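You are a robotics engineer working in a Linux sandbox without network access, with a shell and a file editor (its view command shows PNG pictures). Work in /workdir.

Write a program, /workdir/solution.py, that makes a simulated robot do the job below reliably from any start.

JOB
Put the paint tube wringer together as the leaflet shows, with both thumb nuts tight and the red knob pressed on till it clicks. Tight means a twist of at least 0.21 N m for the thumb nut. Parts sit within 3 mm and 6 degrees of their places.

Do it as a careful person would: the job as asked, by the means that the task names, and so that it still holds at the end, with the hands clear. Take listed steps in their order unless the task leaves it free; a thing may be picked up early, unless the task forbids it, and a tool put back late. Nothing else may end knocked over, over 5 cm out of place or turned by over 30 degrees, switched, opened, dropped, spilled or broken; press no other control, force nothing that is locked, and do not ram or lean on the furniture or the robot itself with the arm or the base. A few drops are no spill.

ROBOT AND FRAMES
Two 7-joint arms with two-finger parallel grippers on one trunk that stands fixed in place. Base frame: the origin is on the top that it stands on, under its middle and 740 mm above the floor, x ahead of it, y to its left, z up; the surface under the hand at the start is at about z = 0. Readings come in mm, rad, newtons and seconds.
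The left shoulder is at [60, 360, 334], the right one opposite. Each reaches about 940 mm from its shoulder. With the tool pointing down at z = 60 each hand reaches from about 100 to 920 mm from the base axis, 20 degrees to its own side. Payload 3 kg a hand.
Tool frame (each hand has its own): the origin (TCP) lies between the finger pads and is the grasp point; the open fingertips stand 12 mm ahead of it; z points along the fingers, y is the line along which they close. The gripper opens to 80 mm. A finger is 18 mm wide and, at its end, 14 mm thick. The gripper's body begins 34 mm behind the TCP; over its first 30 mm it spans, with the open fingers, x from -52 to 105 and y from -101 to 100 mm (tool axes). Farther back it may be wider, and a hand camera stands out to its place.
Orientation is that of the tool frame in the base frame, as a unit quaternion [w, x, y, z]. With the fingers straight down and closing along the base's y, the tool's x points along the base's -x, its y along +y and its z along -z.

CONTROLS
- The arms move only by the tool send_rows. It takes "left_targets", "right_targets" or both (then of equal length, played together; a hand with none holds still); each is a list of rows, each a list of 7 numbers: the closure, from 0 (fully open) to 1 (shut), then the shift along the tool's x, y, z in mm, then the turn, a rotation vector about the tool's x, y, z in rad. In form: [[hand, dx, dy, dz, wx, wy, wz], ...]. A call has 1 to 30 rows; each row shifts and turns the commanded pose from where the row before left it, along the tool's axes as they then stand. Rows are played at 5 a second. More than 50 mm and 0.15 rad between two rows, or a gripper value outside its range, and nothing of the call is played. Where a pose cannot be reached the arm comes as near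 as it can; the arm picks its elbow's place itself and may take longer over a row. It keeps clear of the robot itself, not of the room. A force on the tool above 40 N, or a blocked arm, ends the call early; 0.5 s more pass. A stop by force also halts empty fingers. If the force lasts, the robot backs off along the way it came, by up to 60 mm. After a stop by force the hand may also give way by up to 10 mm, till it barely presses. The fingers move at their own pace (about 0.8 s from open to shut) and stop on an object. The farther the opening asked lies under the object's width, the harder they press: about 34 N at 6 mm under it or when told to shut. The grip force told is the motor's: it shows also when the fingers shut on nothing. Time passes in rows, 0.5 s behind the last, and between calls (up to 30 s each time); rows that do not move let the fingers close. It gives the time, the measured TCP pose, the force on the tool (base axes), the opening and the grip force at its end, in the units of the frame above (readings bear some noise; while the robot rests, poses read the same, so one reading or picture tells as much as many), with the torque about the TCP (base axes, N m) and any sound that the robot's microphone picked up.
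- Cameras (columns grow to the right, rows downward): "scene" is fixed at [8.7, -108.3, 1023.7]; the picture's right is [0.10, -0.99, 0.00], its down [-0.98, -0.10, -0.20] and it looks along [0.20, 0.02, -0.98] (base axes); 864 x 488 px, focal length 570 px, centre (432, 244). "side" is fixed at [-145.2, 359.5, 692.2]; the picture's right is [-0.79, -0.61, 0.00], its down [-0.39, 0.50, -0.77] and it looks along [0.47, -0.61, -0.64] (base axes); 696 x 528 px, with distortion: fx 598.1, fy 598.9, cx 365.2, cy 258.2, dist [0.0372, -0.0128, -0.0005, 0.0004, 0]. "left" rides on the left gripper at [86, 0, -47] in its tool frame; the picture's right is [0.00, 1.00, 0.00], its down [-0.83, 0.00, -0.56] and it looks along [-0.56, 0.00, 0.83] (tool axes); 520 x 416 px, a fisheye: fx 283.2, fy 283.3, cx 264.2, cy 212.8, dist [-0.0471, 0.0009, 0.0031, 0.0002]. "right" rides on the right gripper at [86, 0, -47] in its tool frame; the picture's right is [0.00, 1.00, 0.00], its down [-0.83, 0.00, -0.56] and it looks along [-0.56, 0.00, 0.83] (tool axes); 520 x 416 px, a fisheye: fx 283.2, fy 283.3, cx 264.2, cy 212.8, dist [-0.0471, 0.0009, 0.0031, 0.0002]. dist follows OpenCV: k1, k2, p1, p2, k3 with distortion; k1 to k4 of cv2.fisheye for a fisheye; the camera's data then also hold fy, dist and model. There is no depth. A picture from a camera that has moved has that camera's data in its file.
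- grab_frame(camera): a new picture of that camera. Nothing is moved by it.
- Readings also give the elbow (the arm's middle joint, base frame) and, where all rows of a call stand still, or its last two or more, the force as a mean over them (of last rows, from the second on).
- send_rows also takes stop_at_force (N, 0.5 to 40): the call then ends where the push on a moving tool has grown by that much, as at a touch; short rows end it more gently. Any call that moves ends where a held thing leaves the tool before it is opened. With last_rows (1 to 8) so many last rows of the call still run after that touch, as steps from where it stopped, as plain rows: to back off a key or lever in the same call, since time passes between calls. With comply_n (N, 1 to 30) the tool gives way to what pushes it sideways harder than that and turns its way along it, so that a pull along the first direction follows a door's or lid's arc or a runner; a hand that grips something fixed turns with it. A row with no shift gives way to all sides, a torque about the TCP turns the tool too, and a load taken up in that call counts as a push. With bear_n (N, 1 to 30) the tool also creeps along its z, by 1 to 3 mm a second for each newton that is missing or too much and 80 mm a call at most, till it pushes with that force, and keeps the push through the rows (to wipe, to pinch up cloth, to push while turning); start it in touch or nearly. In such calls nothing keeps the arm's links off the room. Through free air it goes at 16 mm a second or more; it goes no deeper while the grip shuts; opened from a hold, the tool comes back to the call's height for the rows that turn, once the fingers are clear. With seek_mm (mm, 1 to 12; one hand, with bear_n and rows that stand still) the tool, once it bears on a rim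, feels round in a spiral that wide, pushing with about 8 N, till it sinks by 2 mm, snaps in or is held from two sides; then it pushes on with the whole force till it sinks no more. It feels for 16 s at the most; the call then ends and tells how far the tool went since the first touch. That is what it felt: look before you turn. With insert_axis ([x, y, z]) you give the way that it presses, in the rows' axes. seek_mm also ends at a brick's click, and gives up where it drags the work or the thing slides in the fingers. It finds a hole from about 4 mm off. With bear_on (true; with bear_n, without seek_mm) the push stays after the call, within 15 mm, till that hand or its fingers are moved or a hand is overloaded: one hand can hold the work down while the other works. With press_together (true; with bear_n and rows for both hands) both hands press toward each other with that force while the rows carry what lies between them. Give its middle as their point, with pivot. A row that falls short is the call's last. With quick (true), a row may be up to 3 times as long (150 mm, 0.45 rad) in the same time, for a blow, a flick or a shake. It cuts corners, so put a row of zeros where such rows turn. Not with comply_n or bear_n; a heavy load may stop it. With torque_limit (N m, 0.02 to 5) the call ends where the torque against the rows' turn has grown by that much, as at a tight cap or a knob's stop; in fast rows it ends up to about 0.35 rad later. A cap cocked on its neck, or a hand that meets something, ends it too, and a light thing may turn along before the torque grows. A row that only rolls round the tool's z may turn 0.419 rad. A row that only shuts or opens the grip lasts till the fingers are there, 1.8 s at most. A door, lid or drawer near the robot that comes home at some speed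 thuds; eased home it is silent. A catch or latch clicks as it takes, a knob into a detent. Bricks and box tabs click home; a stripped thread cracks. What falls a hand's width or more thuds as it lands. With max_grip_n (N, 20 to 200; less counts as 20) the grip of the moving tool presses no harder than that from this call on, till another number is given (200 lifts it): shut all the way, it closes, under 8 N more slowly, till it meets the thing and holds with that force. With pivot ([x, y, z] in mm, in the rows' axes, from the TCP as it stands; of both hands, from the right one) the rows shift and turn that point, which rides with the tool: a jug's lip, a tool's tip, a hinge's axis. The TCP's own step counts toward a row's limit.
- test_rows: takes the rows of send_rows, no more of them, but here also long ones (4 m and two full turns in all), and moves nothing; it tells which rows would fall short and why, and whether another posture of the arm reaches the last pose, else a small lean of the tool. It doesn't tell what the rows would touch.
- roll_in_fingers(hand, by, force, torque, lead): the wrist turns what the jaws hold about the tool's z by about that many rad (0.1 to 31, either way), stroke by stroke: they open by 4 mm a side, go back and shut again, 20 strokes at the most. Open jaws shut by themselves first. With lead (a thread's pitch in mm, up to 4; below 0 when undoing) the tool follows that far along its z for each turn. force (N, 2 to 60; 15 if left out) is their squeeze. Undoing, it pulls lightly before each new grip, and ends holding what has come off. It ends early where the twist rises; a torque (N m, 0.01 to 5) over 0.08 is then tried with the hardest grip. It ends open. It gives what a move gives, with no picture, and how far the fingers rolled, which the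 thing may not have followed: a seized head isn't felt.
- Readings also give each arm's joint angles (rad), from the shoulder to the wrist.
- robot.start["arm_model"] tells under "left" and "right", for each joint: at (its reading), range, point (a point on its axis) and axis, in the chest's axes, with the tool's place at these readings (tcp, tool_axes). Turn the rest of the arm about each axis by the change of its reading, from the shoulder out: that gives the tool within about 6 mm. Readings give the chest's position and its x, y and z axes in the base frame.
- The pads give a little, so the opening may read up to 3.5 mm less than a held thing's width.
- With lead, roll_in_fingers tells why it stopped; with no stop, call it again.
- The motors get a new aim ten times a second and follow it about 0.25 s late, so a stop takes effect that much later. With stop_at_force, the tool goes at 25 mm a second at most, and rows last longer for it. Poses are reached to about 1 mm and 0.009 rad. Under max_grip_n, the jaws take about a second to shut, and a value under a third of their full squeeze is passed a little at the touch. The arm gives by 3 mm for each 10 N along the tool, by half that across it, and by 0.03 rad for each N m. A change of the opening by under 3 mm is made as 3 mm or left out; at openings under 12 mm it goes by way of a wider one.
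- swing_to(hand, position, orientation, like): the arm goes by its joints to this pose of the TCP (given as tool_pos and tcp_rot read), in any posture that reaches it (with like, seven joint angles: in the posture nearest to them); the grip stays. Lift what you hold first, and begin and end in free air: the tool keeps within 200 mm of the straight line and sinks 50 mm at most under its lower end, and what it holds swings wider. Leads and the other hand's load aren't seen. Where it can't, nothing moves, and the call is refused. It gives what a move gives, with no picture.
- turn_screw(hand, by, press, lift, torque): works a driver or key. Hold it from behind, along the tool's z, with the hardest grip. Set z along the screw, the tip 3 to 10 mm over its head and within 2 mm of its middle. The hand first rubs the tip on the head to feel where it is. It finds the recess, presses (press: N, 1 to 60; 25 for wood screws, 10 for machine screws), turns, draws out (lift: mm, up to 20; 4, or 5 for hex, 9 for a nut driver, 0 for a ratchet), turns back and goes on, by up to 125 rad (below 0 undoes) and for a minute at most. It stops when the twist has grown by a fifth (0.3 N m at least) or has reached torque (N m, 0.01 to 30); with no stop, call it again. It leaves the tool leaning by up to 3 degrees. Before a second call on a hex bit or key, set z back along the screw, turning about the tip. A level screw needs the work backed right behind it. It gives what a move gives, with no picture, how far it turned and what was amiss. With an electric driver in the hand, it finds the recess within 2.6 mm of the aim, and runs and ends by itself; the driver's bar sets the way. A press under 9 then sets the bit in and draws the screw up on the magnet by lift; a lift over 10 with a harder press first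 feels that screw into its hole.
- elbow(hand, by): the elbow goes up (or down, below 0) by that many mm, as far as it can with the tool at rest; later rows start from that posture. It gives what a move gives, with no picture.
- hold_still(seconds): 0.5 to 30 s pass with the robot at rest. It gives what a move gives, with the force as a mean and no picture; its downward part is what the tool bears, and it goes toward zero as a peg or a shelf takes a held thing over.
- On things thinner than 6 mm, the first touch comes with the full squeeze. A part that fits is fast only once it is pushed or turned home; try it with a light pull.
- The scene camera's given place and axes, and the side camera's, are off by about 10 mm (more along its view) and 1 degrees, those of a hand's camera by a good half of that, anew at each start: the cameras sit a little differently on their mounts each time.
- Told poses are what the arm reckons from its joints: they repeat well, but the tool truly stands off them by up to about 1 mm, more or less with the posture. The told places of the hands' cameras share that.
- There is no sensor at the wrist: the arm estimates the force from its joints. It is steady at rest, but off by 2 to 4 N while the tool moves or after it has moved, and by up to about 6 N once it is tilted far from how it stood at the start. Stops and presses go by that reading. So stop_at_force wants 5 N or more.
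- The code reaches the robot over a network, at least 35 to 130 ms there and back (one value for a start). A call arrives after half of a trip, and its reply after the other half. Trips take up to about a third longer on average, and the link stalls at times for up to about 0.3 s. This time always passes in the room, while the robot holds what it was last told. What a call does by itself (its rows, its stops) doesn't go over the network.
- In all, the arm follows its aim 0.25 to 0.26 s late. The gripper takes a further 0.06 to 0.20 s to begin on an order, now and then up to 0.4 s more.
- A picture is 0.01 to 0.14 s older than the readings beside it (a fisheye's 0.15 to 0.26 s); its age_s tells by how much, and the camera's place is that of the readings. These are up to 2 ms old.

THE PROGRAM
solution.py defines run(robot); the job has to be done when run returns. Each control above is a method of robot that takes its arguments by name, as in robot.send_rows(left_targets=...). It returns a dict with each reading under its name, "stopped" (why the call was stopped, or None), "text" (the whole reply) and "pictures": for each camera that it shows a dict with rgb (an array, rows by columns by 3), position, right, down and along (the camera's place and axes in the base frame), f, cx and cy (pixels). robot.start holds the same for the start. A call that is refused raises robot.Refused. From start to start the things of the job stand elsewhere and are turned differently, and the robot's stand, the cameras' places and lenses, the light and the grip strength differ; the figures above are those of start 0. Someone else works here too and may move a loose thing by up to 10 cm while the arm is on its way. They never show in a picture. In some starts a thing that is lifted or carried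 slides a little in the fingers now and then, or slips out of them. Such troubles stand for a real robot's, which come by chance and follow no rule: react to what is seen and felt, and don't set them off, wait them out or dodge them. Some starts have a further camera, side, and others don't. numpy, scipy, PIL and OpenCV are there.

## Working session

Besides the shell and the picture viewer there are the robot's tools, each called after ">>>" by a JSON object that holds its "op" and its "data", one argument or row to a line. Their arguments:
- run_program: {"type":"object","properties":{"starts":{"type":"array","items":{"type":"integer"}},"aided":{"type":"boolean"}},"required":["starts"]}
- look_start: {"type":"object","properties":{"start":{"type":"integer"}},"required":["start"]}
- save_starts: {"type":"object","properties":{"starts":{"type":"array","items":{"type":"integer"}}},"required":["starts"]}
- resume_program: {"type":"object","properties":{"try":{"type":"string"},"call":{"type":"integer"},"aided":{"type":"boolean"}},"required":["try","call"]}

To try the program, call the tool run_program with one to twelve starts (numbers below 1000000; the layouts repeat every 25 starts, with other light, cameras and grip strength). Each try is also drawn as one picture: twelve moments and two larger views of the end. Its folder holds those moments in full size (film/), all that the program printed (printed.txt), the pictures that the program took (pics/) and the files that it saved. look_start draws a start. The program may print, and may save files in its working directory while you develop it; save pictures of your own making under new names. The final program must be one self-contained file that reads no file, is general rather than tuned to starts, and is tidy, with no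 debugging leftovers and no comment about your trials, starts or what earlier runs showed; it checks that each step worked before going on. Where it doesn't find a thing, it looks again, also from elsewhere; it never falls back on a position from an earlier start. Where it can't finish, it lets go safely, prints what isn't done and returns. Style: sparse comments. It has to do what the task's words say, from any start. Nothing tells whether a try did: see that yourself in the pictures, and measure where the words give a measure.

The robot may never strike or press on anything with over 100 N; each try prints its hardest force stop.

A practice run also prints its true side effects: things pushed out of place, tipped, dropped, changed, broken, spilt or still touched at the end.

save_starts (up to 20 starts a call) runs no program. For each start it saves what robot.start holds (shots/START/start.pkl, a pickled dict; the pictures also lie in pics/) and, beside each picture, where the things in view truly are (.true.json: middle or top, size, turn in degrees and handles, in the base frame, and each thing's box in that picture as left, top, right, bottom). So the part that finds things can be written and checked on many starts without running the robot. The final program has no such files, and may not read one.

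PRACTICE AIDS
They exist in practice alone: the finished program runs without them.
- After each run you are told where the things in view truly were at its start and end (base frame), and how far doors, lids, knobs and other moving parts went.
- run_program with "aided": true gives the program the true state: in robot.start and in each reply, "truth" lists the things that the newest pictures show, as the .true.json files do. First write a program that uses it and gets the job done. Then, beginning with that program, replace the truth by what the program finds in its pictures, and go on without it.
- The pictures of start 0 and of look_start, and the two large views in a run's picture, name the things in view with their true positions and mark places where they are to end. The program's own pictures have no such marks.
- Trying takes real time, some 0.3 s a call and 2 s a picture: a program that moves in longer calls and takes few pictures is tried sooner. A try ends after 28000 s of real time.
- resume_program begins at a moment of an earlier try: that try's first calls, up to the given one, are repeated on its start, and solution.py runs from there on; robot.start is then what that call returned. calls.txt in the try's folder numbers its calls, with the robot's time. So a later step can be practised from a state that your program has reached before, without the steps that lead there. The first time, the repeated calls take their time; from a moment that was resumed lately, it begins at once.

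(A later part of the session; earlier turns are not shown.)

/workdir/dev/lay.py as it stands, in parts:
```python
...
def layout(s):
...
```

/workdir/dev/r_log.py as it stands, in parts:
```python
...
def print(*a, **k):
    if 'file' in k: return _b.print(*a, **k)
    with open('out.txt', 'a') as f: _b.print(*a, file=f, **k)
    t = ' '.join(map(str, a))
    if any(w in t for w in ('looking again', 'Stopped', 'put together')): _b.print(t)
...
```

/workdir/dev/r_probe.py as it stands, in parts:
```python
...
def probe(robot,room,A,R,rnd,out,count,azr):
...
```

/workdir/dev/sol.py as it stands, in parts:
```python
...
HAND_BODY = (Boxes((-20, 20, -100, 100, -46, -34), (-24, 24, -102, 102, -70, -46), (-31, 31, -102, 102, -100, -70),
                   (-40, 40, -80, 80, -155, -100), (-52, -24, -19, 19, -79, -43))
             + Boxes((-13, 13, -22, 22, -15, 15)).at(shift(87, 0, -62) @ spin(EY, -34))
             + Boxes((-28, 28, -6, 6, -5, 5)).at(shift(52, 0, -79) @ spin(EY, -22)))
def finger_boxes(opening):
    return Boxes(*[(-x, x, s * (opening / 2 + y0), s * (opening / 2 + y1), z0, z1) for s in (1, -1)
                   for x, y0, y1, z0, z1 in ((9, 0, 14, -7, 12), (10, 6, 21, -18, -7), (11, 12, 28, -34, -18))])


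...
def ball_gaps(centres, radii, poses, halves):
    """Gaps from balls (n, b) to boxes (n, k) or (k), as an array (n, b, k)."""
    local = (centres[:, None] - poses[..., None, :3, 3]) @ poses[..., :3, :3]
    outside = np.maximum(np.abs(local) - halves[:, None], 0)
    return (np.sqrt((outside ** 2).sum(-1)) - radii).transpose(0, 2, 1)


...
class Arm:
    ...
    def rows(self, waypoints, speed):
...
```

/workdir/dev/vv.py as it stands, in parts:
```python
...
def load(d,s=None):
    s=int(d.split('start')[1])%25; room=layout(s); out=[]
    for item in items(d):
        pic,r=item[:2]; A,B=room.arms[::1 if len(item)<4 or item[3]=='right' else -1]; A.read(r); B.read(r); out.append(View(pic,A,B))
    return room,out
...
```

View /workdir/out/a.png

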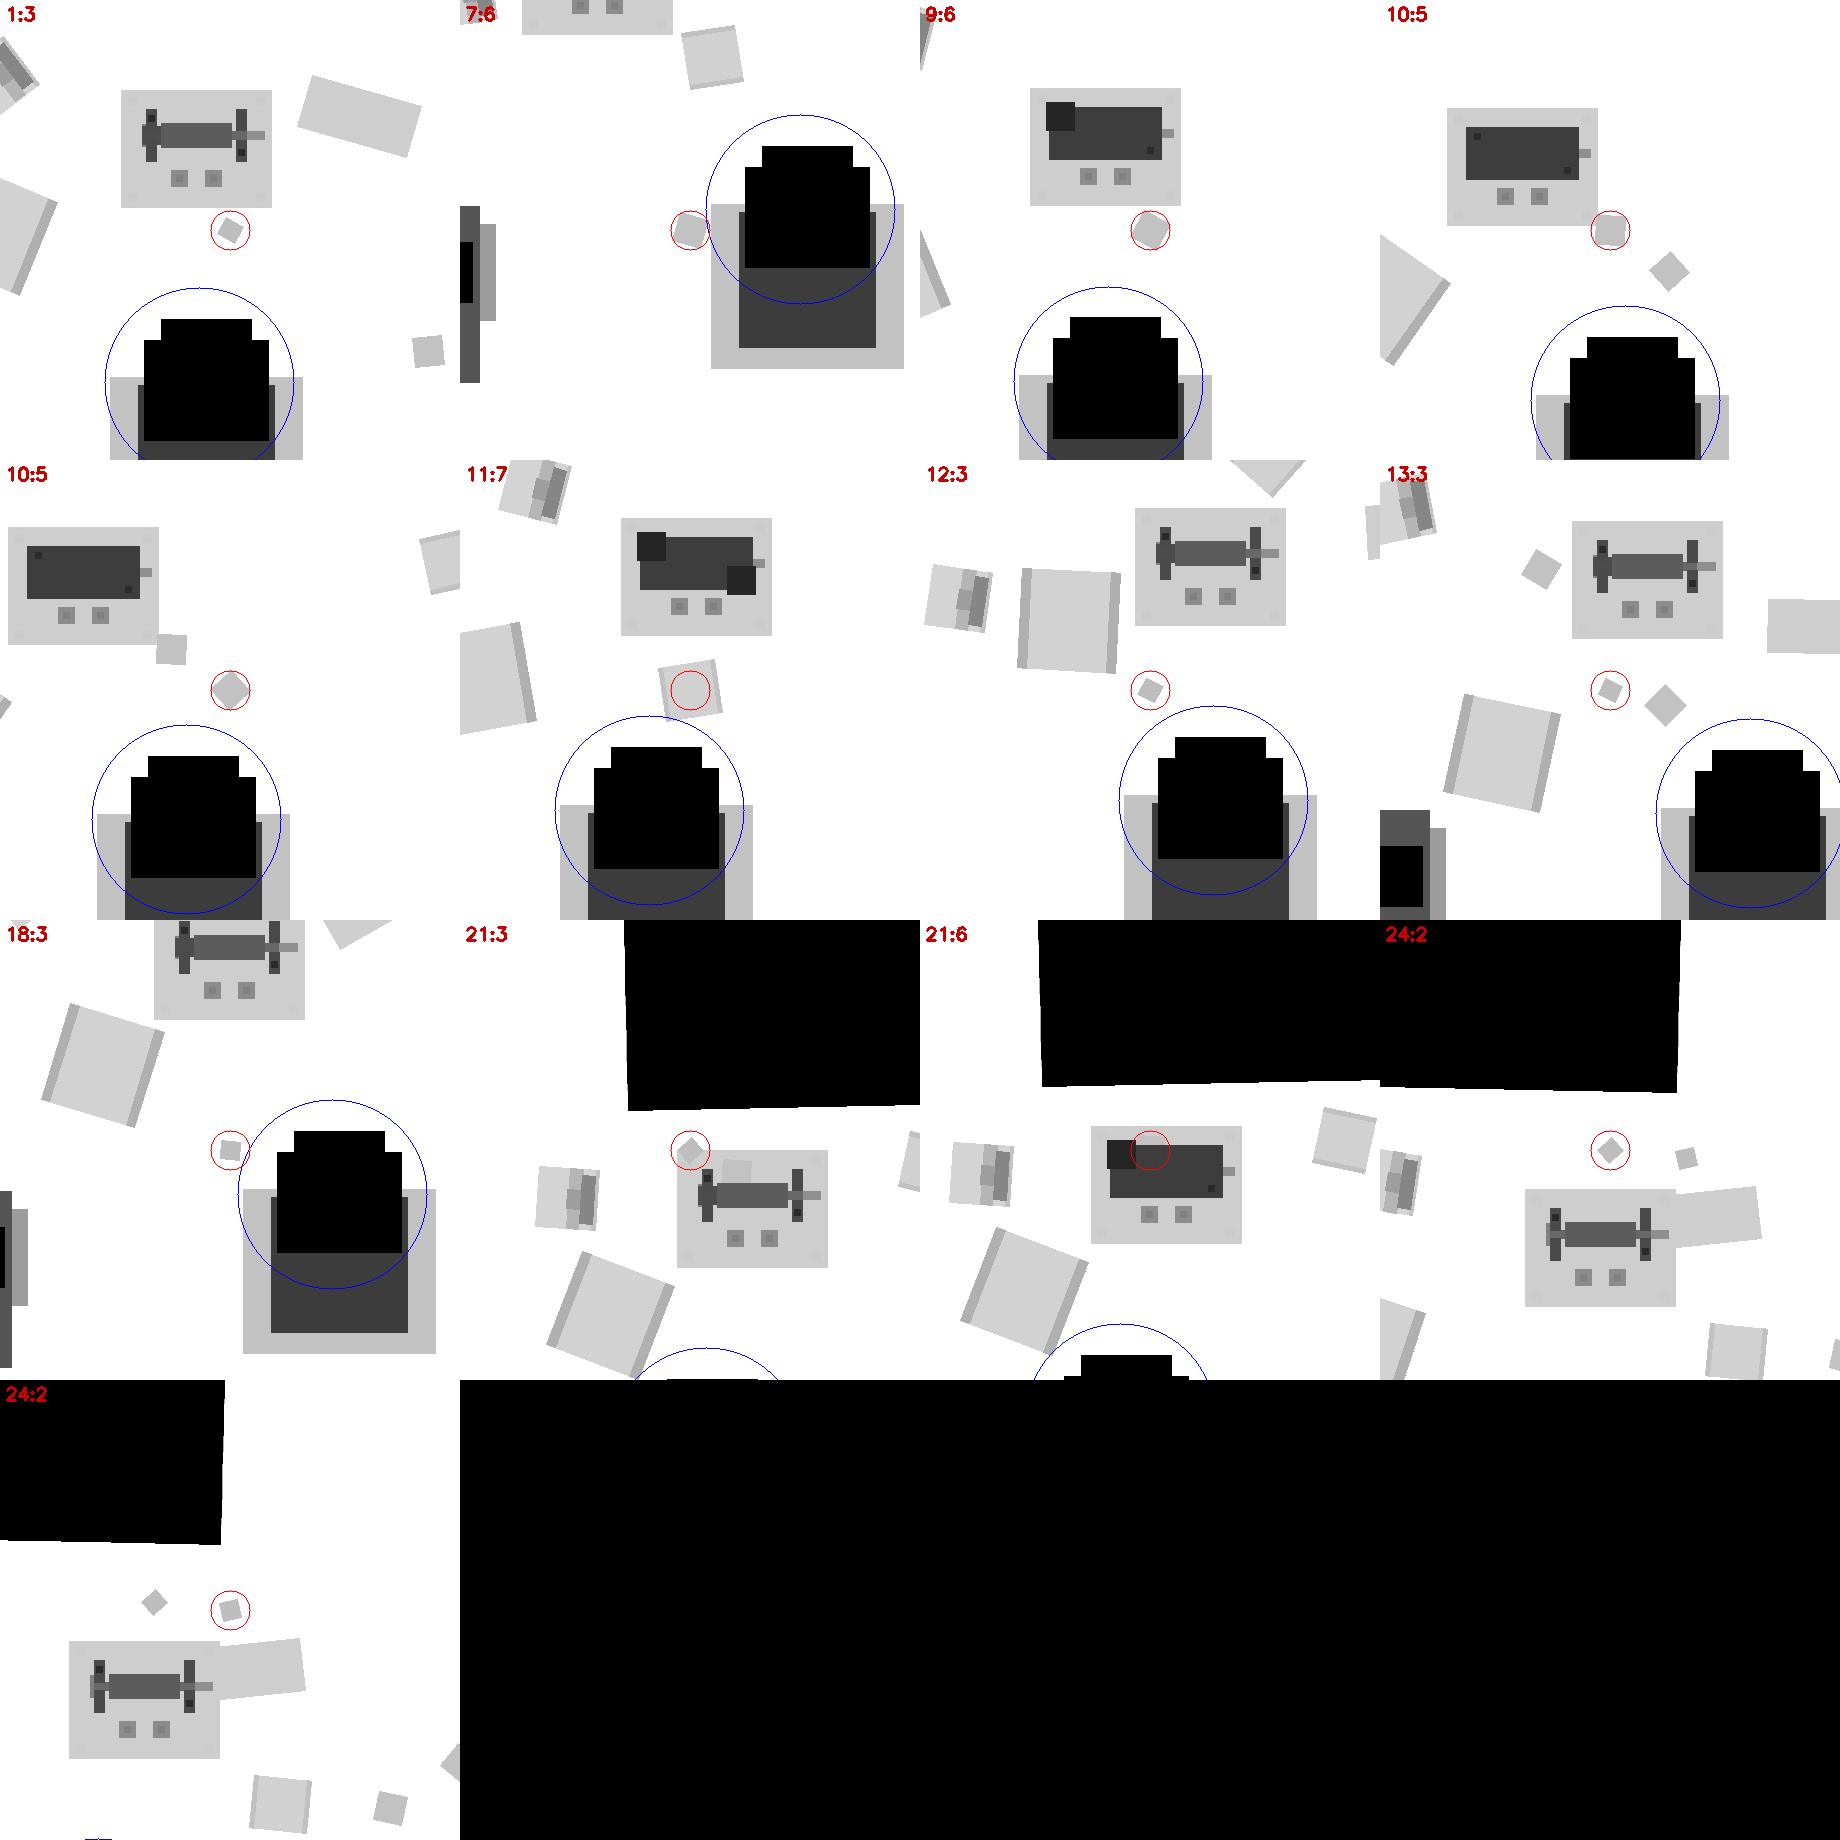

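```bash
cd /workdir/dev; ls -lt *.py *.pkl | awk '{print $8,$9}' | tr '\n' ' '; echo; cat r_probe.py r_p.py; cat w1.py w2.py w3.py w4.py; ls ../runs/*/*.pkl | grep -v -e views -e state
```

```text
21:39 p7.py 21:36 lay.py 21:32 e3.py 21:32 st.py 21:32 sol.py 21:31 e2.py 21:30 e1.py 21:29 b2.py 21:28 b1.py 21:28 zz.py 21:27 z.py 21:13 r_log.py 21:04 v9.py 21:03 v10.py 20:54 c4.py 20:54 c3.py 20:53 c2.py 20:52 v8.py 20:49 r_s.py 20:48 j_job_old.py 20:41 r_t.py 20:29 l.py 20:21 r_m.py 20:19 v7.py 20:18 w4.py 20:18 w3.py 20:18 w2.py 20:17 w1.py 19:01 p1.py 18:48 s.py 18:45 r_p.py 18:38 c1.py 18:38 cal.py 18:37 v6.py 18:37 vv.py 18:35 v5.py 18:34 v4.py 18:33 v2.py 18:31 v3.py 18:29 v1.py 18:28 v0.py 18:28 r_survey.py 18:26 p6.py 18:25 p5.py 18:25 self.pkl 18:25 p3.py 18:18 r_probe.py 18:18 p4.py 18:14 p2.py 17:55 t1.py 17:53 f2.py 17:53 frame5.pkl 17:53 fit0.py 17:52 f1.py 17:48 kin0.py 17:43 fr.py 17:42 cam.py 17:42 x0.py 17:39 list.py 

import sys, pickle, re
sys.path.insert(0,'/workdir/dev')
def goto(room,arm,q,rnd):
    sp=room.space(arm); way=sp.route(arm.q,q,rnd)
    if way is None: print('no route'); return False
    for w in way: arm.swing(w)
    return True
def gaps(A,R,q):
    ch=A.chain; hand=HAND_BODY+finger_boxes(A.width); links=ch.links(q); T=links[:,7]@ch.tool
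    b=ch.balls(links) if A is R else np.broadcast_to(R.chain.balls(R.chain.links(R.q)),(len(q),len(ch.ball_radius),3))
    tr=ch.trunk
    hg=ball_gaps(b[:,tr],ch.ball_radius[tr],T[:,None]@hand.poses,hand.halves).min((1,2))
    own=(np.linalg.norm(ch.balls(links)[:,ch.far,None]-b[:,None,tr],axis=-1)-ch.ball_radius[ch.far,None]-ch.ball_radius[tr]).min((1,2))
    return np.minimum(hg,own+25)
def probe(robot,room,A,R,rnd,out,count,azr):
    n=0
    while n<count:
        az=rnd.uniform(*azr); r=rnd.uniform(190,260); lean=rnd.uniform(0,55)
        T=shift(60,-360)@spin(EZ,az)@shift(r,0,rnd.uniform(110,150))@spin(EY,lean)@spin(EZ,rnd.choice([0,0,90,180,180,270])+rnd.uniform(-20,20))@HAND_DOWN
        sp=room.space(A); q,c=sp.ways([T,shift(z=-80)@T])
        if not len(q) or sp.hand_gap(T[None])[0]<20: continue
        q=q[np.argmin(c+rnd.random(len(c))*2)]
        if gaps(A,R,q[None])[0]<55: continue
        try:
            if not goto(room,A,q,rnd): continue
        except robot.Refused as e:
            print('refused',e); continue
        n+=1; A.open_to(rnd.choice([30,30,78])); m=0
        for k in range(150):
            d=np.array([60,-360,0])-A.tool[:3,3]; d[2]=0; d=d/np.linalg.norm(d)*170+rnd.normal(size=3)*[35,35,0]
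            z=rnd.choice([14,14,25,50,80,120,160])
            rot=Rotation.from_rotvec(rnd.normal(size=3)*0.15).as_matrix()@A.tool[:3,:3]
            P0=pose([*A.tool[:2,3],z],rot); u=d/np.linalg.norm(d)
            P=[between(A.tool,P0,f) for f in np.linspace(0.1,1,10)]+[shift(*(u*t))@P0 for t in np.arange(0,200,6)]
            tr=A.chain.follow(A.q[None],P)[0]; g=gaps(A,R,tr); mg=A.chain.margin(tr)
            i=np.argmax(g<58); j=np.argmax(g<15)
            if i<11 or j==0 or mg[:j].min()<0.01: continue
            P1=P[i]; W=[A.tool,P0,P1]+[shift(*(u*2.0*t))@P1 for t in range(1,29)]
            rows=[]
            for a,b in zip(W,W[1:]):
                st=inverse(a)@b; rows.append([A.closure,*st[:3,3].tolist(),*rotvec(st[:3,:3]).tolist()])
            t=robot.test_rows(**{A.side+'_targets':rows})['text']
            out.append((A.side,A.q,R.q,A.width,W,t)); m+=1
            if m>=22: break
def run(robot):
    import lay
    lr=lay.layout(5); R,L=Arm(robot,'right'),Arm(robot,'left'); room=Room([R,L]); rnd=np.random.default_rng(1)
    room.frame=lr.frame; room.leaflet=lr.leaflet; room.right_edge=-880
    L.move(shift(z=70)@L.tool, shift(400,250,400)@HAND_DOWN,speed=200)
    out=[]
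    probe(robot,room,R,R,rnd,out,26,(-100,100))
    lay.park(lr.arms[0]); goto(room,R,lr.arms[0].q,rnd)
    probe(robot,room,L,R,rnd,out,14,(20,100))
    pickle.dump(out,open('probe.pkl','wb')); print(len(out))

import pickle
def run(robot):
    np.set_printoptions(suppress=True, precision=2, linewidth=200)
    st = pickle.load(open('/workdir/shots/2/start.pkl', 'rb'))
    class RB: start = st
    arm = Arm(RB, 'right'); arm.robot = robot; arm.closure = 1.0; arm.read(robot.hold_still(seconds=0.5))
    def go(q, like=True):
        T = arm.chain.forward(q); x, y, z, w = Rotation.from_matrix(T[:3, :3]).as_quat().tolist()
        t0 = arm.reply['clock']
        try:
            arm.read(robot.swing_to(hand='right', position=T[:3, 3].tolist(), orientation=[w, x, y, z], **(dict(like=q.tolist()) if like else {})))
            print('ok', T[:3, 3].round(), 'tilt', round(np.degrees(np.arccos(-T[2, 2]))), 'dq', arm.q - q, round(arm.reply['clock'] - t0, 1)); return True
        except robot.Refused as e:
            print('NO', T[:3, 3].round(), 'tilt', round(np.degrees(np.arccos(-T[2, 2]))), q)
    g = np.array([0.6886663404660003, -0.01921707636974357, -0.10032467797307024, 2.694048740034836, -0.9633955212548635, 0.36801350279397854, 0.4812161474337353])
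    q0 = arm.q
    arm.move(shift(z=150) @ arm.tool); print(arm.q)
    q1 = arm.q
    if go(q1 + 0.7 * (g - q0)): go(q1)
    home = np.array([0, -0.3, 0, 2.2, 0, 1.24, 0])
    for n in (1, 2, 4, 8):
        q1 = arm.q
        if all(go(q1 + (k + 1) / n * (home - q1)) for k in range(n)): break
    for j, d in ((6, 1.5), (6, -2.5), (0, -1.0), (4, 0.5), (4, 1.0), (5, -0.5), (5, -1.0), (5, -1.5), (2, .8)):
        q = home.copy(); q[j] += d; print(j, d, end=' ')
        if go(q): go(home)
from vv import *
import sys
np.set_printoptions(precision=2,suppress=True,linewidth=200)
d=sys.argv[1]; its=items(d)
for i in range(0,min(len(its),180),int(sys.argv[2])):
    room,A,v=scene(d,i,its)
    ch=v.chroma; yy,xx=np.mgrid[:416,:520]; ins=np.hypot(xx-260,yy-208)<265
    m=v.rgb[ins].astype(float).mean(0); mc=np.log(m[1]/m[::2])
    tab=ins&(ch[...,0]>0.12)&(ch[...,1]>-0.03)&(ch[...,1]<0.6)
    # finger pad dark
    P=carry(v.tool,[(9,s*(v.opening/2+y),z) for s in (1,-1) for y in (3,5,7) for z in (-3,0,3,6,9)])
    f=np.median(v.sample(ch,v.project(P)[None])[0],0)
    P=carry(v.tool,[(10,s*(v.opening/2+y),z) for s in (1,-1) for y in (14,16,18) for z in (-12,-15,-18)])
    g=np.median(v.sample(ch,v.project(P)[None])[0],0)
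    s=''
    for p in room.truth:
        k,pl=(p.kind,p.place) if hasattr(p,'kind') else p
        c=carry(pl,k.shape.cores); c=c[v.sees(c,Boxes())]
        if len(c)>5 and np.linalg.norm(c[0]-v.camera[:3,3])<330: s+=f' {k.name[:5]}{np.median(v.sample(ch,v.project(c)[None])[0],0)}'
    print(i,'mean',mc,'table',np.median(ch[tab],0),round(tab.sum()/ins.sum(),2),'pad',f,'fing',g,s)
from vv import *
import sys
np.set_printoptions(precision=2,suppress=True,linewidth=200)
yy,xx=np.mgrid[:416,:520]; ins=np.hypot(xx-260,yy-208)<265
def stats(v,truth,tag):
    ch=v.chroma; tab=ins&(ch[...,0]>0.12)&(ch[...,1]>-0.03)&(ch[...,1]<0.6)
    s=''
    for k,pl in truth:
        if k is not NUT: continue
        c=carry(pl,np.c_[ring(0,0,8),np.full(24,15)]); c=c[v.sees(c,Boxes())]
        if len(c)>5: s+=f' nut d={np.linalg.norm(c[0]-v.camera[:3,3]):.0f} {np.median(v.sample(v.rgb,v.project(c)[None])[0],0)}'
    if s: print(tag,'table',np.percentile(v.rgb[tab],[3,50,97],axis=0).round().tolist(),s)
its=items('019_start20')
for i in (0,1,4,5,25,26,37,38,107,176,177,178,182,183):
    room,A,v=scene('019_start20',i,its); stats(v,room.truth,i)
del its
for d in ('008_start21','008_start7','009_start2'):
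    room,vs=load(d)
    for i,v in enumerate(vs[:7]): stats(v,[(p.kind,p.place) for p in room.parts],d+str(i))
from vv import *
import sys
np.set_printoptions(precision=2,suppress=True,linewidth=200)
yy,xx=np.mgrid[:416,:520]; ins=np.hypot(xx-260,yy-208)<265
def opp(rgb,k=20):
    L=np.log(cv2.GaussianBlur(rgb.astype(np.float32),(0,0),.8)+k); return np.dstack([L[...,1]-(L[...,0]+L[...,2])/2,L[...,0]-L[...,2],L.mean(-1)])
for s in range(25):
    room=layout(s); d=pickle.load(open(f'/workdir/shots/{s}/start.pkl','rb'))
    for A,B in (room.arms,room.arms[::-1]):
        v=View(d['pictures'][A.side],A,B); o=opp(v.rgb)
        tab=ins&(o[...,0]>0.12)&(np.abs(o[...,1])<0.5)&(o[...,2]<4.6)
        P=carry(v.tool,[(10,s*(v.opening/2+y),z) for s in (1,-1) for y in (14,16,18) for z in (-12,-15,-18)])
        g=np.median(v.sample(o,v.project(P)[None])[0],0)
        print(s,A.side[0],round(tab.sum()/ins.sum(),2),np.percentile(o[tab],[5,50,95],axis=0).T.round(2).tolist(),'fing',g)
from vv import *
import sys,collections
np.set_printoptions(precision=2,suppress=True,linewidth=200)
yy,xx=np.mgrid[:416,:520]; ins=np.hypot(xx-260,yy-208)<265
def opp(rgb,k=20):
    L=np.log(cv2.GaussianBlur(rgb.astype(np.float32),(0,0),.8)+k); return np.dstack([L[...,1]-(L[...,0]+L[...,2])/2,L[...,0]-L[...,2],L.mean(-1)])
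for d in sys.argv[1:]:
    its=items(d); acc=collections.defaultdict(list)
    for i in range(min(len(its),95)):
        try: room,A,v=scene(d,i,its)
        except Exception as e: print(e); break
        A.lens=its[min(len(its)-1,12)][4]['lens']; fr=its[min(len(its)-1,12)][4]['frame']
        o=opp(v.rgb); tab=ins&(o[...,0]>0.15)&(np.abs(o[...,1]+.1)<0.3)
        med=np.median(o[tab],0); o[...,1]-=med[1]+0.13; o[...,2]-=med[2]
        acc['table'].append(o[tab][::300])
        for k,pl in room.truth+[(None,fr)]:
            if pl[2,3]>35: continue
            sh=k.shape if k else FRAME_SHAPE
            c=carry(pl,sh.cores); c=c[v.sees(c,FRAME_BOXES.at(fr) if k else Boxes())]
            if len(c)>5 and np.linalg.norm(c[0]-v.camera[:3,3])<450: acc[k.name if k else 'frame'].append(v.sample(o,v.project(c)[None])[0])
    for k,a in acc.items(): print(d,k,np.percentile(np.concatenate(a),[3,20,50,80,97],axis=0).T.astype(float).round(2).tolist())
../runs/003_start0/leaf0.pkl
../runs/003_start0/leaf1.pkl
../runs/003_start0/leaf2.pkl
../runs/003_start0/leaf3.pkl
../runs/003_start0/leaf4.pkl
../runs/003_start0/leaf5.pkl
../runs/003_start0/leaf6.pkl
../runs/003_start0/leaf7.pkl
../runs/003_start0/leaf8.pkl
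../runs/003_start0/leaf9.pkl
../runs/004_start5/block0.pkl
../runs/004_start5/block1.pkl
../runs/004_start5/block2.pkl
../runs/004_start5/block3.pkl
../runs/004_start5/block4.pkl
../runs/004_start5/bridge0.pkl
../runs/004_start5/bridge1.pkl
../runs/004_start5/bridge2.pkl
../runs/004_start5/frame0.pkl
../runs/004_start5/frame1.pkl
../runs/004_start5/frame10.pkl
../runs/004_start5/frame11.pkl
../runs/004_start5/frame2.pkl
../runs/004_start5/frame3.pkl
../runs/004_start5/frame4.pkl
../runs/004_start5/frame5.pkl
../runs/004_start5/frame6.pkl
../runs/004_start5/frame7.pkl
../runs/004_start5/frame8.pkl
../runs/004_start5/frame9.pkl
../runs/004_start5/guide0.pkl
../runs/004_start5/guide1.pkl
../runs/004_start5/guide2.pkl
../runs/004_start5/guide3.pkl
../runs/004_start5/knob0.pkl
../runs/004_start5/knob1.pkl
../runs/004_start5/knob2.pkl
../runs/004_start5/knob3.pkl
../runs/004_start5/knob4.pkl
../runs/004_start5/knob5.pkl
../runs/004_start5/knob6.pkl
../runs/004_start5/knob7.pkl
../runs/004_start5/nut0.pkl
../runs/004_start5/nut1.pkl
../runs/004_start5/nut2.pkl
../runs/004_start5/roll0.pkl
../runs/004_start5/roll1.pkl
../runs/004_start5/roll2.pkl
../runs/004_start5/roll3.pkl
../runs/004_start5/roll4.pkl
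../runs/004_start5/roll5.pkl
../runs/004_start5/roll6.pkl
../runs/005_start5/base0.pkl
../runs/005_start5/base1.pkl
../runs/005_start5/block0.pkl
../runs/005_start5/block1.pkl
../runs/005_start5/block2.pkl
../runs/005_start5/block3.pkl
../runs/005_start5/block4.pkl
../runs/005_start5/bridge-260_150.pkl
../runs/005_start5/bridge-398_140.pkl
../runs/005_start5/bridge-398_80.pkl
../runs/005_start5/bridge-450_150.pkl
../runs/005_start5/bridge-500_150.pkl
../runs/005_start5/grip0.pkl
../runs/005_start5/grip1.pkl
../runs/005_start5/grip2.pkl
../runs/005_start5/grip3.pkl
../runs/005_start5/grip4.pkl
../runs/005_start5/grip5.pkl
../runs/005_start5/gripR0.pkl
../runs/005_start5/gripR1.pkl
../runs/005_start5/gripR2.pkl
../runs/005_start5/gripR3.pkl
../runs/005_start5/gripR4.pkl
../runs/005_start5/gripR5.pkl
../runs/005_start5/guide0.pkl
../runs/005_start5/guide1.pkl
../runs/005_start5/guide2.pkl
../runs/005_start5/guide3.pkl
../runs/005_start5/mast0.pkl
../runs/005_start5/mast1.pkl
../runs/005_start5/nut0.pkl
../runs/005_start5/nut1.pkl
../runs/005_start5/nut2.pkl
../runs/005_start5/self1.pkl
../runs/005_start5/self2.pkl
../runs/006_start5/probe.pkl
../runs/007_start5/probe.pkl
```

```bash
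cd /workdir/dev; cat p3.py p5.py p6.py; python3 - <<'E'
import pickle,collections,re
d=pickle.load(open('../runs/007_start5/probe.pkl','rb')); print(len(d)); print(d[0][-1][:900]); print(d[50][-1][:900])
print(collections.Counter(re.sub(r'[-\d.]+','#',x[-1])[:160] for x in d).most_common(8))
s=pickle.load(open('self.pkl','rb')); print(type(s),len(s),s[0])
E
```

```text
from lay import *
import re,collections
out=pickle.load(open('/workdir/runs/007_start5/probe.pkl','rb'))
room=layout(5); R,L=room.arms; park(L)
C=collections.Counter(); D=[]
for side,q,rq,w,W,t in out:
    A=R if side=='right' else L; ch=A.chain
    m=re.search(r'\(row (\d+): ([^;]*);',t)
    why=m.group(2) if m else t[:40]; k=int(m.group(1)) if m else 31
    C[side,why,'early' if k<=2 else '']+=1
    if k<=2 or 'joint' in why: continue
    k=min(k,30); P=[between(W[0],W[1],f) for f in np.linspace(.1,1,10)]+[between(W[1],W[2],f) for f in np.linspace(.1,1,10)]+W[3:k+1]
    qq=ch.follow(q[None],P)[0,-1]
    D.append((side,qq,qq if A is R else rq,w,W[k],m is not None))
pickle.dump(D,open('self.pkl','wb'))
print(C)
rows=collections.defaultdict(list)
for side,qq,rq,w,T,hit in D:
    A=R if side=='right' else L; ch=A.chain; hand=HAND_BODY+finger_boxes(w)
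    b=R.chain.balls(R.chain.links(rq)); rad=ch.ball_radius; own_b=ch.balls(ch.links(qq))
    hg=ball_gaps(b[None,ch.trunk],rad[ch.trunk],(T@hand.poses)[None],hand.halves)[0]
    own=np.linalg.norm(own_b[ch.far,None]-b[None,ch.trunk],axis=-1)-rad[ch.far,None]-rad[ch.trunk]
    i,j=np.unravel_index(hg.argmin(),hg.shape); a,bb=np.unravel_index(own.argmin(),own.shape)
    az=np.degrees(np.arctan2(T[1,3]+360,T[0,3]-60))
    if own.min()+25<hg.min(): rows[side,'own',int(ch.far[a]),int(bb),hit].append(own.min())
    else: rows[side,'hand','f%d'%(w>50) if j>=7 else int(j),int(i),hit].append(hg.min())
for k in sorted(rows,key=str):
    if len(rows[k])>2: print(k,len(rows[k]),np.percentile(rows[k],[0,25,50,75,100]).round())
from lay import *
import cam
D=pickle.load(open('self.pkl','rb'))
g=np.array(list(product(*[np.linspace(-1,1,9)]*3))); g=g[(np.abs(g)==1).any(1)]
im=np.full((1000,1600,3),255,np.uint8)
cols={0:(255,0,0),4:(0,160,0),6:(0,0,255),7:(0,0,0)}
for side,qq,rq,w,T,hit in D:
    hand=HAND_BODY+finger_boxes(w); P=np.concatenate([carry(T@p,g*h) for p,h in zip(hand.poses,hand.halves)])-[60,-360,0]
    k=np.repeat(np.arange(len(hand.halves)),len(g)); r=np.hypot(P[:,0],P[:,1]); r2=r+np.maximum(P[:,2]-140,0)*0.7; i=r2.argmin()
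    az=np.degrees(np.arctan2(P[i,1],P[i,0])); c=cols.get(min(k[i],7),(255,0,0))
    cv2.circle(im,(int(800+az*6),int(480-(r[i]-60)*7)),3,c,-1 if hit else 1)
    cv2.circle(im,(int(100+P[i,2]*5),int(980-(r[i]-60)*7)),3,c,-1 if hit else 1)
for r in range(60,130,10):
    for y0 in (480,980):
        cv2.line(im,(0,y0-(r-60)*7),(1600,y0-(r-60)*7),(200,200,200)); cv2.putText(im,str(r),(0,y0-(r-60)*7),0,.5,(0,0,0))
for a in range(-120,121,30): cv2.putText(im,str(a),(800+a*6,495),0,.5,(0,0,0))
for z in range(0,300,20): cv2.putText(im,str(z),(100+z*5,995),0,.5,(0,0,0))
cam.save('a',im)
from lay import *
import cam
from x0 import quat
ims=[]
for i in range(6):
    a=pickle.load(open(f'/workdir/runs/005_start5/grip{i}.pkl','rb')); c=a[0]; r=pickle.load(open(f'/workdir/runs/005_start5/gripR{i}.pkl','rb'))
    print(i,r.get('right_tool_pos'),r.get('right_tcp_rot'))
    T=pose(r['right_tool_pos'],quat(r['right_tcp_rot'])); eye=carry(inverse(T),c['position']); print(eye)
    im=cv2.resize((255*(c['rgb']/255.)**.6).astype(np.uint8),None,fx=2,fy=2,interpolation=cv2.INTER_CUBIC)
    if abs(eye[1])>abs(eye[0]):
        im=cam.plane(c,carry(T,(25,np.sign(eye[1])*15,-45)),T[:3,0],T[:3,2],200,130,4.5); im=(255*(im/255.)**.5).astype(np.uint8)
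        for x in range(-70,125,10): cv2.line(im,(int((x+75)*4.5),0),(int((x+75)*4.5),12),(255,0,0)); cv2.putText(im,str(x),(int((x+75)*4.5)-8,25),0,.35,(255,255,0))
        for z in range(-100,20,10): cv2.line(im,(0,int((z+110)*4.5)),(900,int((z+110)*4.5)),(120,60,60)); cv2.putText(im,str(z),(14,int((z+110)*4.5)),0,.35,(255,255,0))
        ims.append(im)
cam.save('a',cam.grid(ims,2))
806
right hand would fall short: row 21, 22, 23, 24, 25, 26, 27, 28, 29, 30 (row 21: the arm would meet the robot's body; short by 3.0 mm and 0.0 rad; no clear posture reaches the last pose from here; it does with the tool turned by [-0.14, 0.209, -0.035] rad about the base axes)
every row is in reach
[('every row is in reach', 122), ("right hand would fall short: row #, #, #, #, #, #, #, #, #, #, #, #, # (row #: the arm would meet the robot's body; short by # mm and # rad; no clear posture re", 46), ("right hand would fall short: row #, #, #, #, #, #, #, #, #, #, #, #, #, # (row #: the arm would meet the robot's body; short by # mm and # rad; no clear posture", 45), ("right hand would fall short: row #, #, #, #, #, #, #, #, #, #, #, #, #, #, # (row #: the arm would meet the robot's body; short by # mm and # rad; no clear post", 40), ("right hand would fall short: row #, #, #, #, #, #, #, #, #, #, #, # (row #: the arm would meet the robot's body; short by # mm and # rad; no clear posture reach", 36), ("left hand would fall short: row #, #, #, #, #, #, #, #, #, #, #, #, #, #, #, # (row #: the arm would meet the robot's body; short by # mm and # rad; no clear po", 36), ("right hand would fall short: row #, #, #, #, #, #, #, #, #, #, # (row #: the arm would meet the robot's body; short by # mm and # rad; no clear posture reaches ", 31), ("right hand would fall short: row #, #, #, #, #, #, #, #,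 #, #, #, #, #, #, #, # (row #: the arm would meet the robot's body; short by # mm and # rad; no clear p", 30)]
<class 'list'> 804 ('right', array([ 1.85414203,  0.66568662, -0.91407114,  2.99960733,  1.33987518,
        0.51289217, -0.25333734]), array([ 1.85414203,  0.66568662, -0.91407114,  2.99960733,  1.33987518,
        0.51289217, -0.25333734]), 30.4, array([[-9.64295564e-01,  1.69097629e-01, -2.03813781e-01,
         2.42129583e+02],
       [ 2.27193706e-01,  9.23669486e-01, -3.08573654e-01,
        -3.45322617e+02],
       [ 1.36077498e-01, -3.43861414e-01, -9.29108305e-01,
         1.40000000e+01],
       [ 0.00000000e+00,  0.00000000e+00,  0.00000000e+00,
         1.00000000e+00]]), True)
```

```bash
cd /workdir/dev; python3 p5.py; python3 - <<'E'
from lay import *
D=pickle.load(open('self.pkl','rb')); room=layout(5); R,L=room.arms; ch=R.chain
import collections; rows=collections.defaultdict(list)
for side,qq,rq,w,T,hit in D:
    hand=HAND_BODY+finger_boxes(w); f=ch.ball_link==0
    hg=ball_gaps(ch.ball_at[f][None],ch.ball_radius[f],(T@hand.poses)[None],hand.halves)[0]
    i,j=np.unravel_index(hg.argmin(),hg.shape); rows[side,min(int(j),7),hit].append(hg.min())
for k in sorted(rows): print(k,len(rows[k]),np.percentile(rows[k],[0,10,25,50,75,90]).round())
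E
```

```text
('left', 0, False) 4 [ 2. 13. 29. 39. 41. 42.]
('left', 0, True) 57 [-10.  -8.  -7.  -5.  -4.  -2.]
('left', 1, True) 8 [-8. -8. -7. -5. -4. -3.]
('left', 2, True) 5 [-10.  -9.  -8.  -7.  -6.  -5.]
('left', 3, True) 3 [-8. -8. -7. -6. -5. -5.]
('left', 4, False) 3 [ 7. 10. 14. 22. 31. 36.]
('left', 4, True) 69 [-6. -3. -2. -1. -0.  5.]
('left', 5, False) 12 [-19. -17. -13.  -0.  15.  29.]
('left', 5, True) 50 [-11.  -6.  -3.  -2.  -1.   1.]
('left', 7, False) 27 [ 2. 14. 20. 28. 39. 45.]
('left', 7, True) 56 [-11.  -3.  -1.  -1.   0.   2.]
('right', 0, True) 110 [-11.  -8.  -7.  -5.  -4.  -2.]
('right', 1, True) 7 [-8. -8. -7. -7. -3. -3.]
('right', 4, False) 16 [-2.  1.  2. 12. 19. 25.]
('right', 4, True) 31 [-2. -1. -1.  0.  5. 23.]
('right', 5, False) 1 [10. 10. 10. 10. 10. 10.]
('right', 5, True) 96 [-7. -3. -2.  0.  2.  3.]
('right', 7, False) 59 [-17. -10.  -3.  15.  32.  35.]
('right', 7, True) 190 [-14.  -8.  -2.   0.   1.   3.]
```

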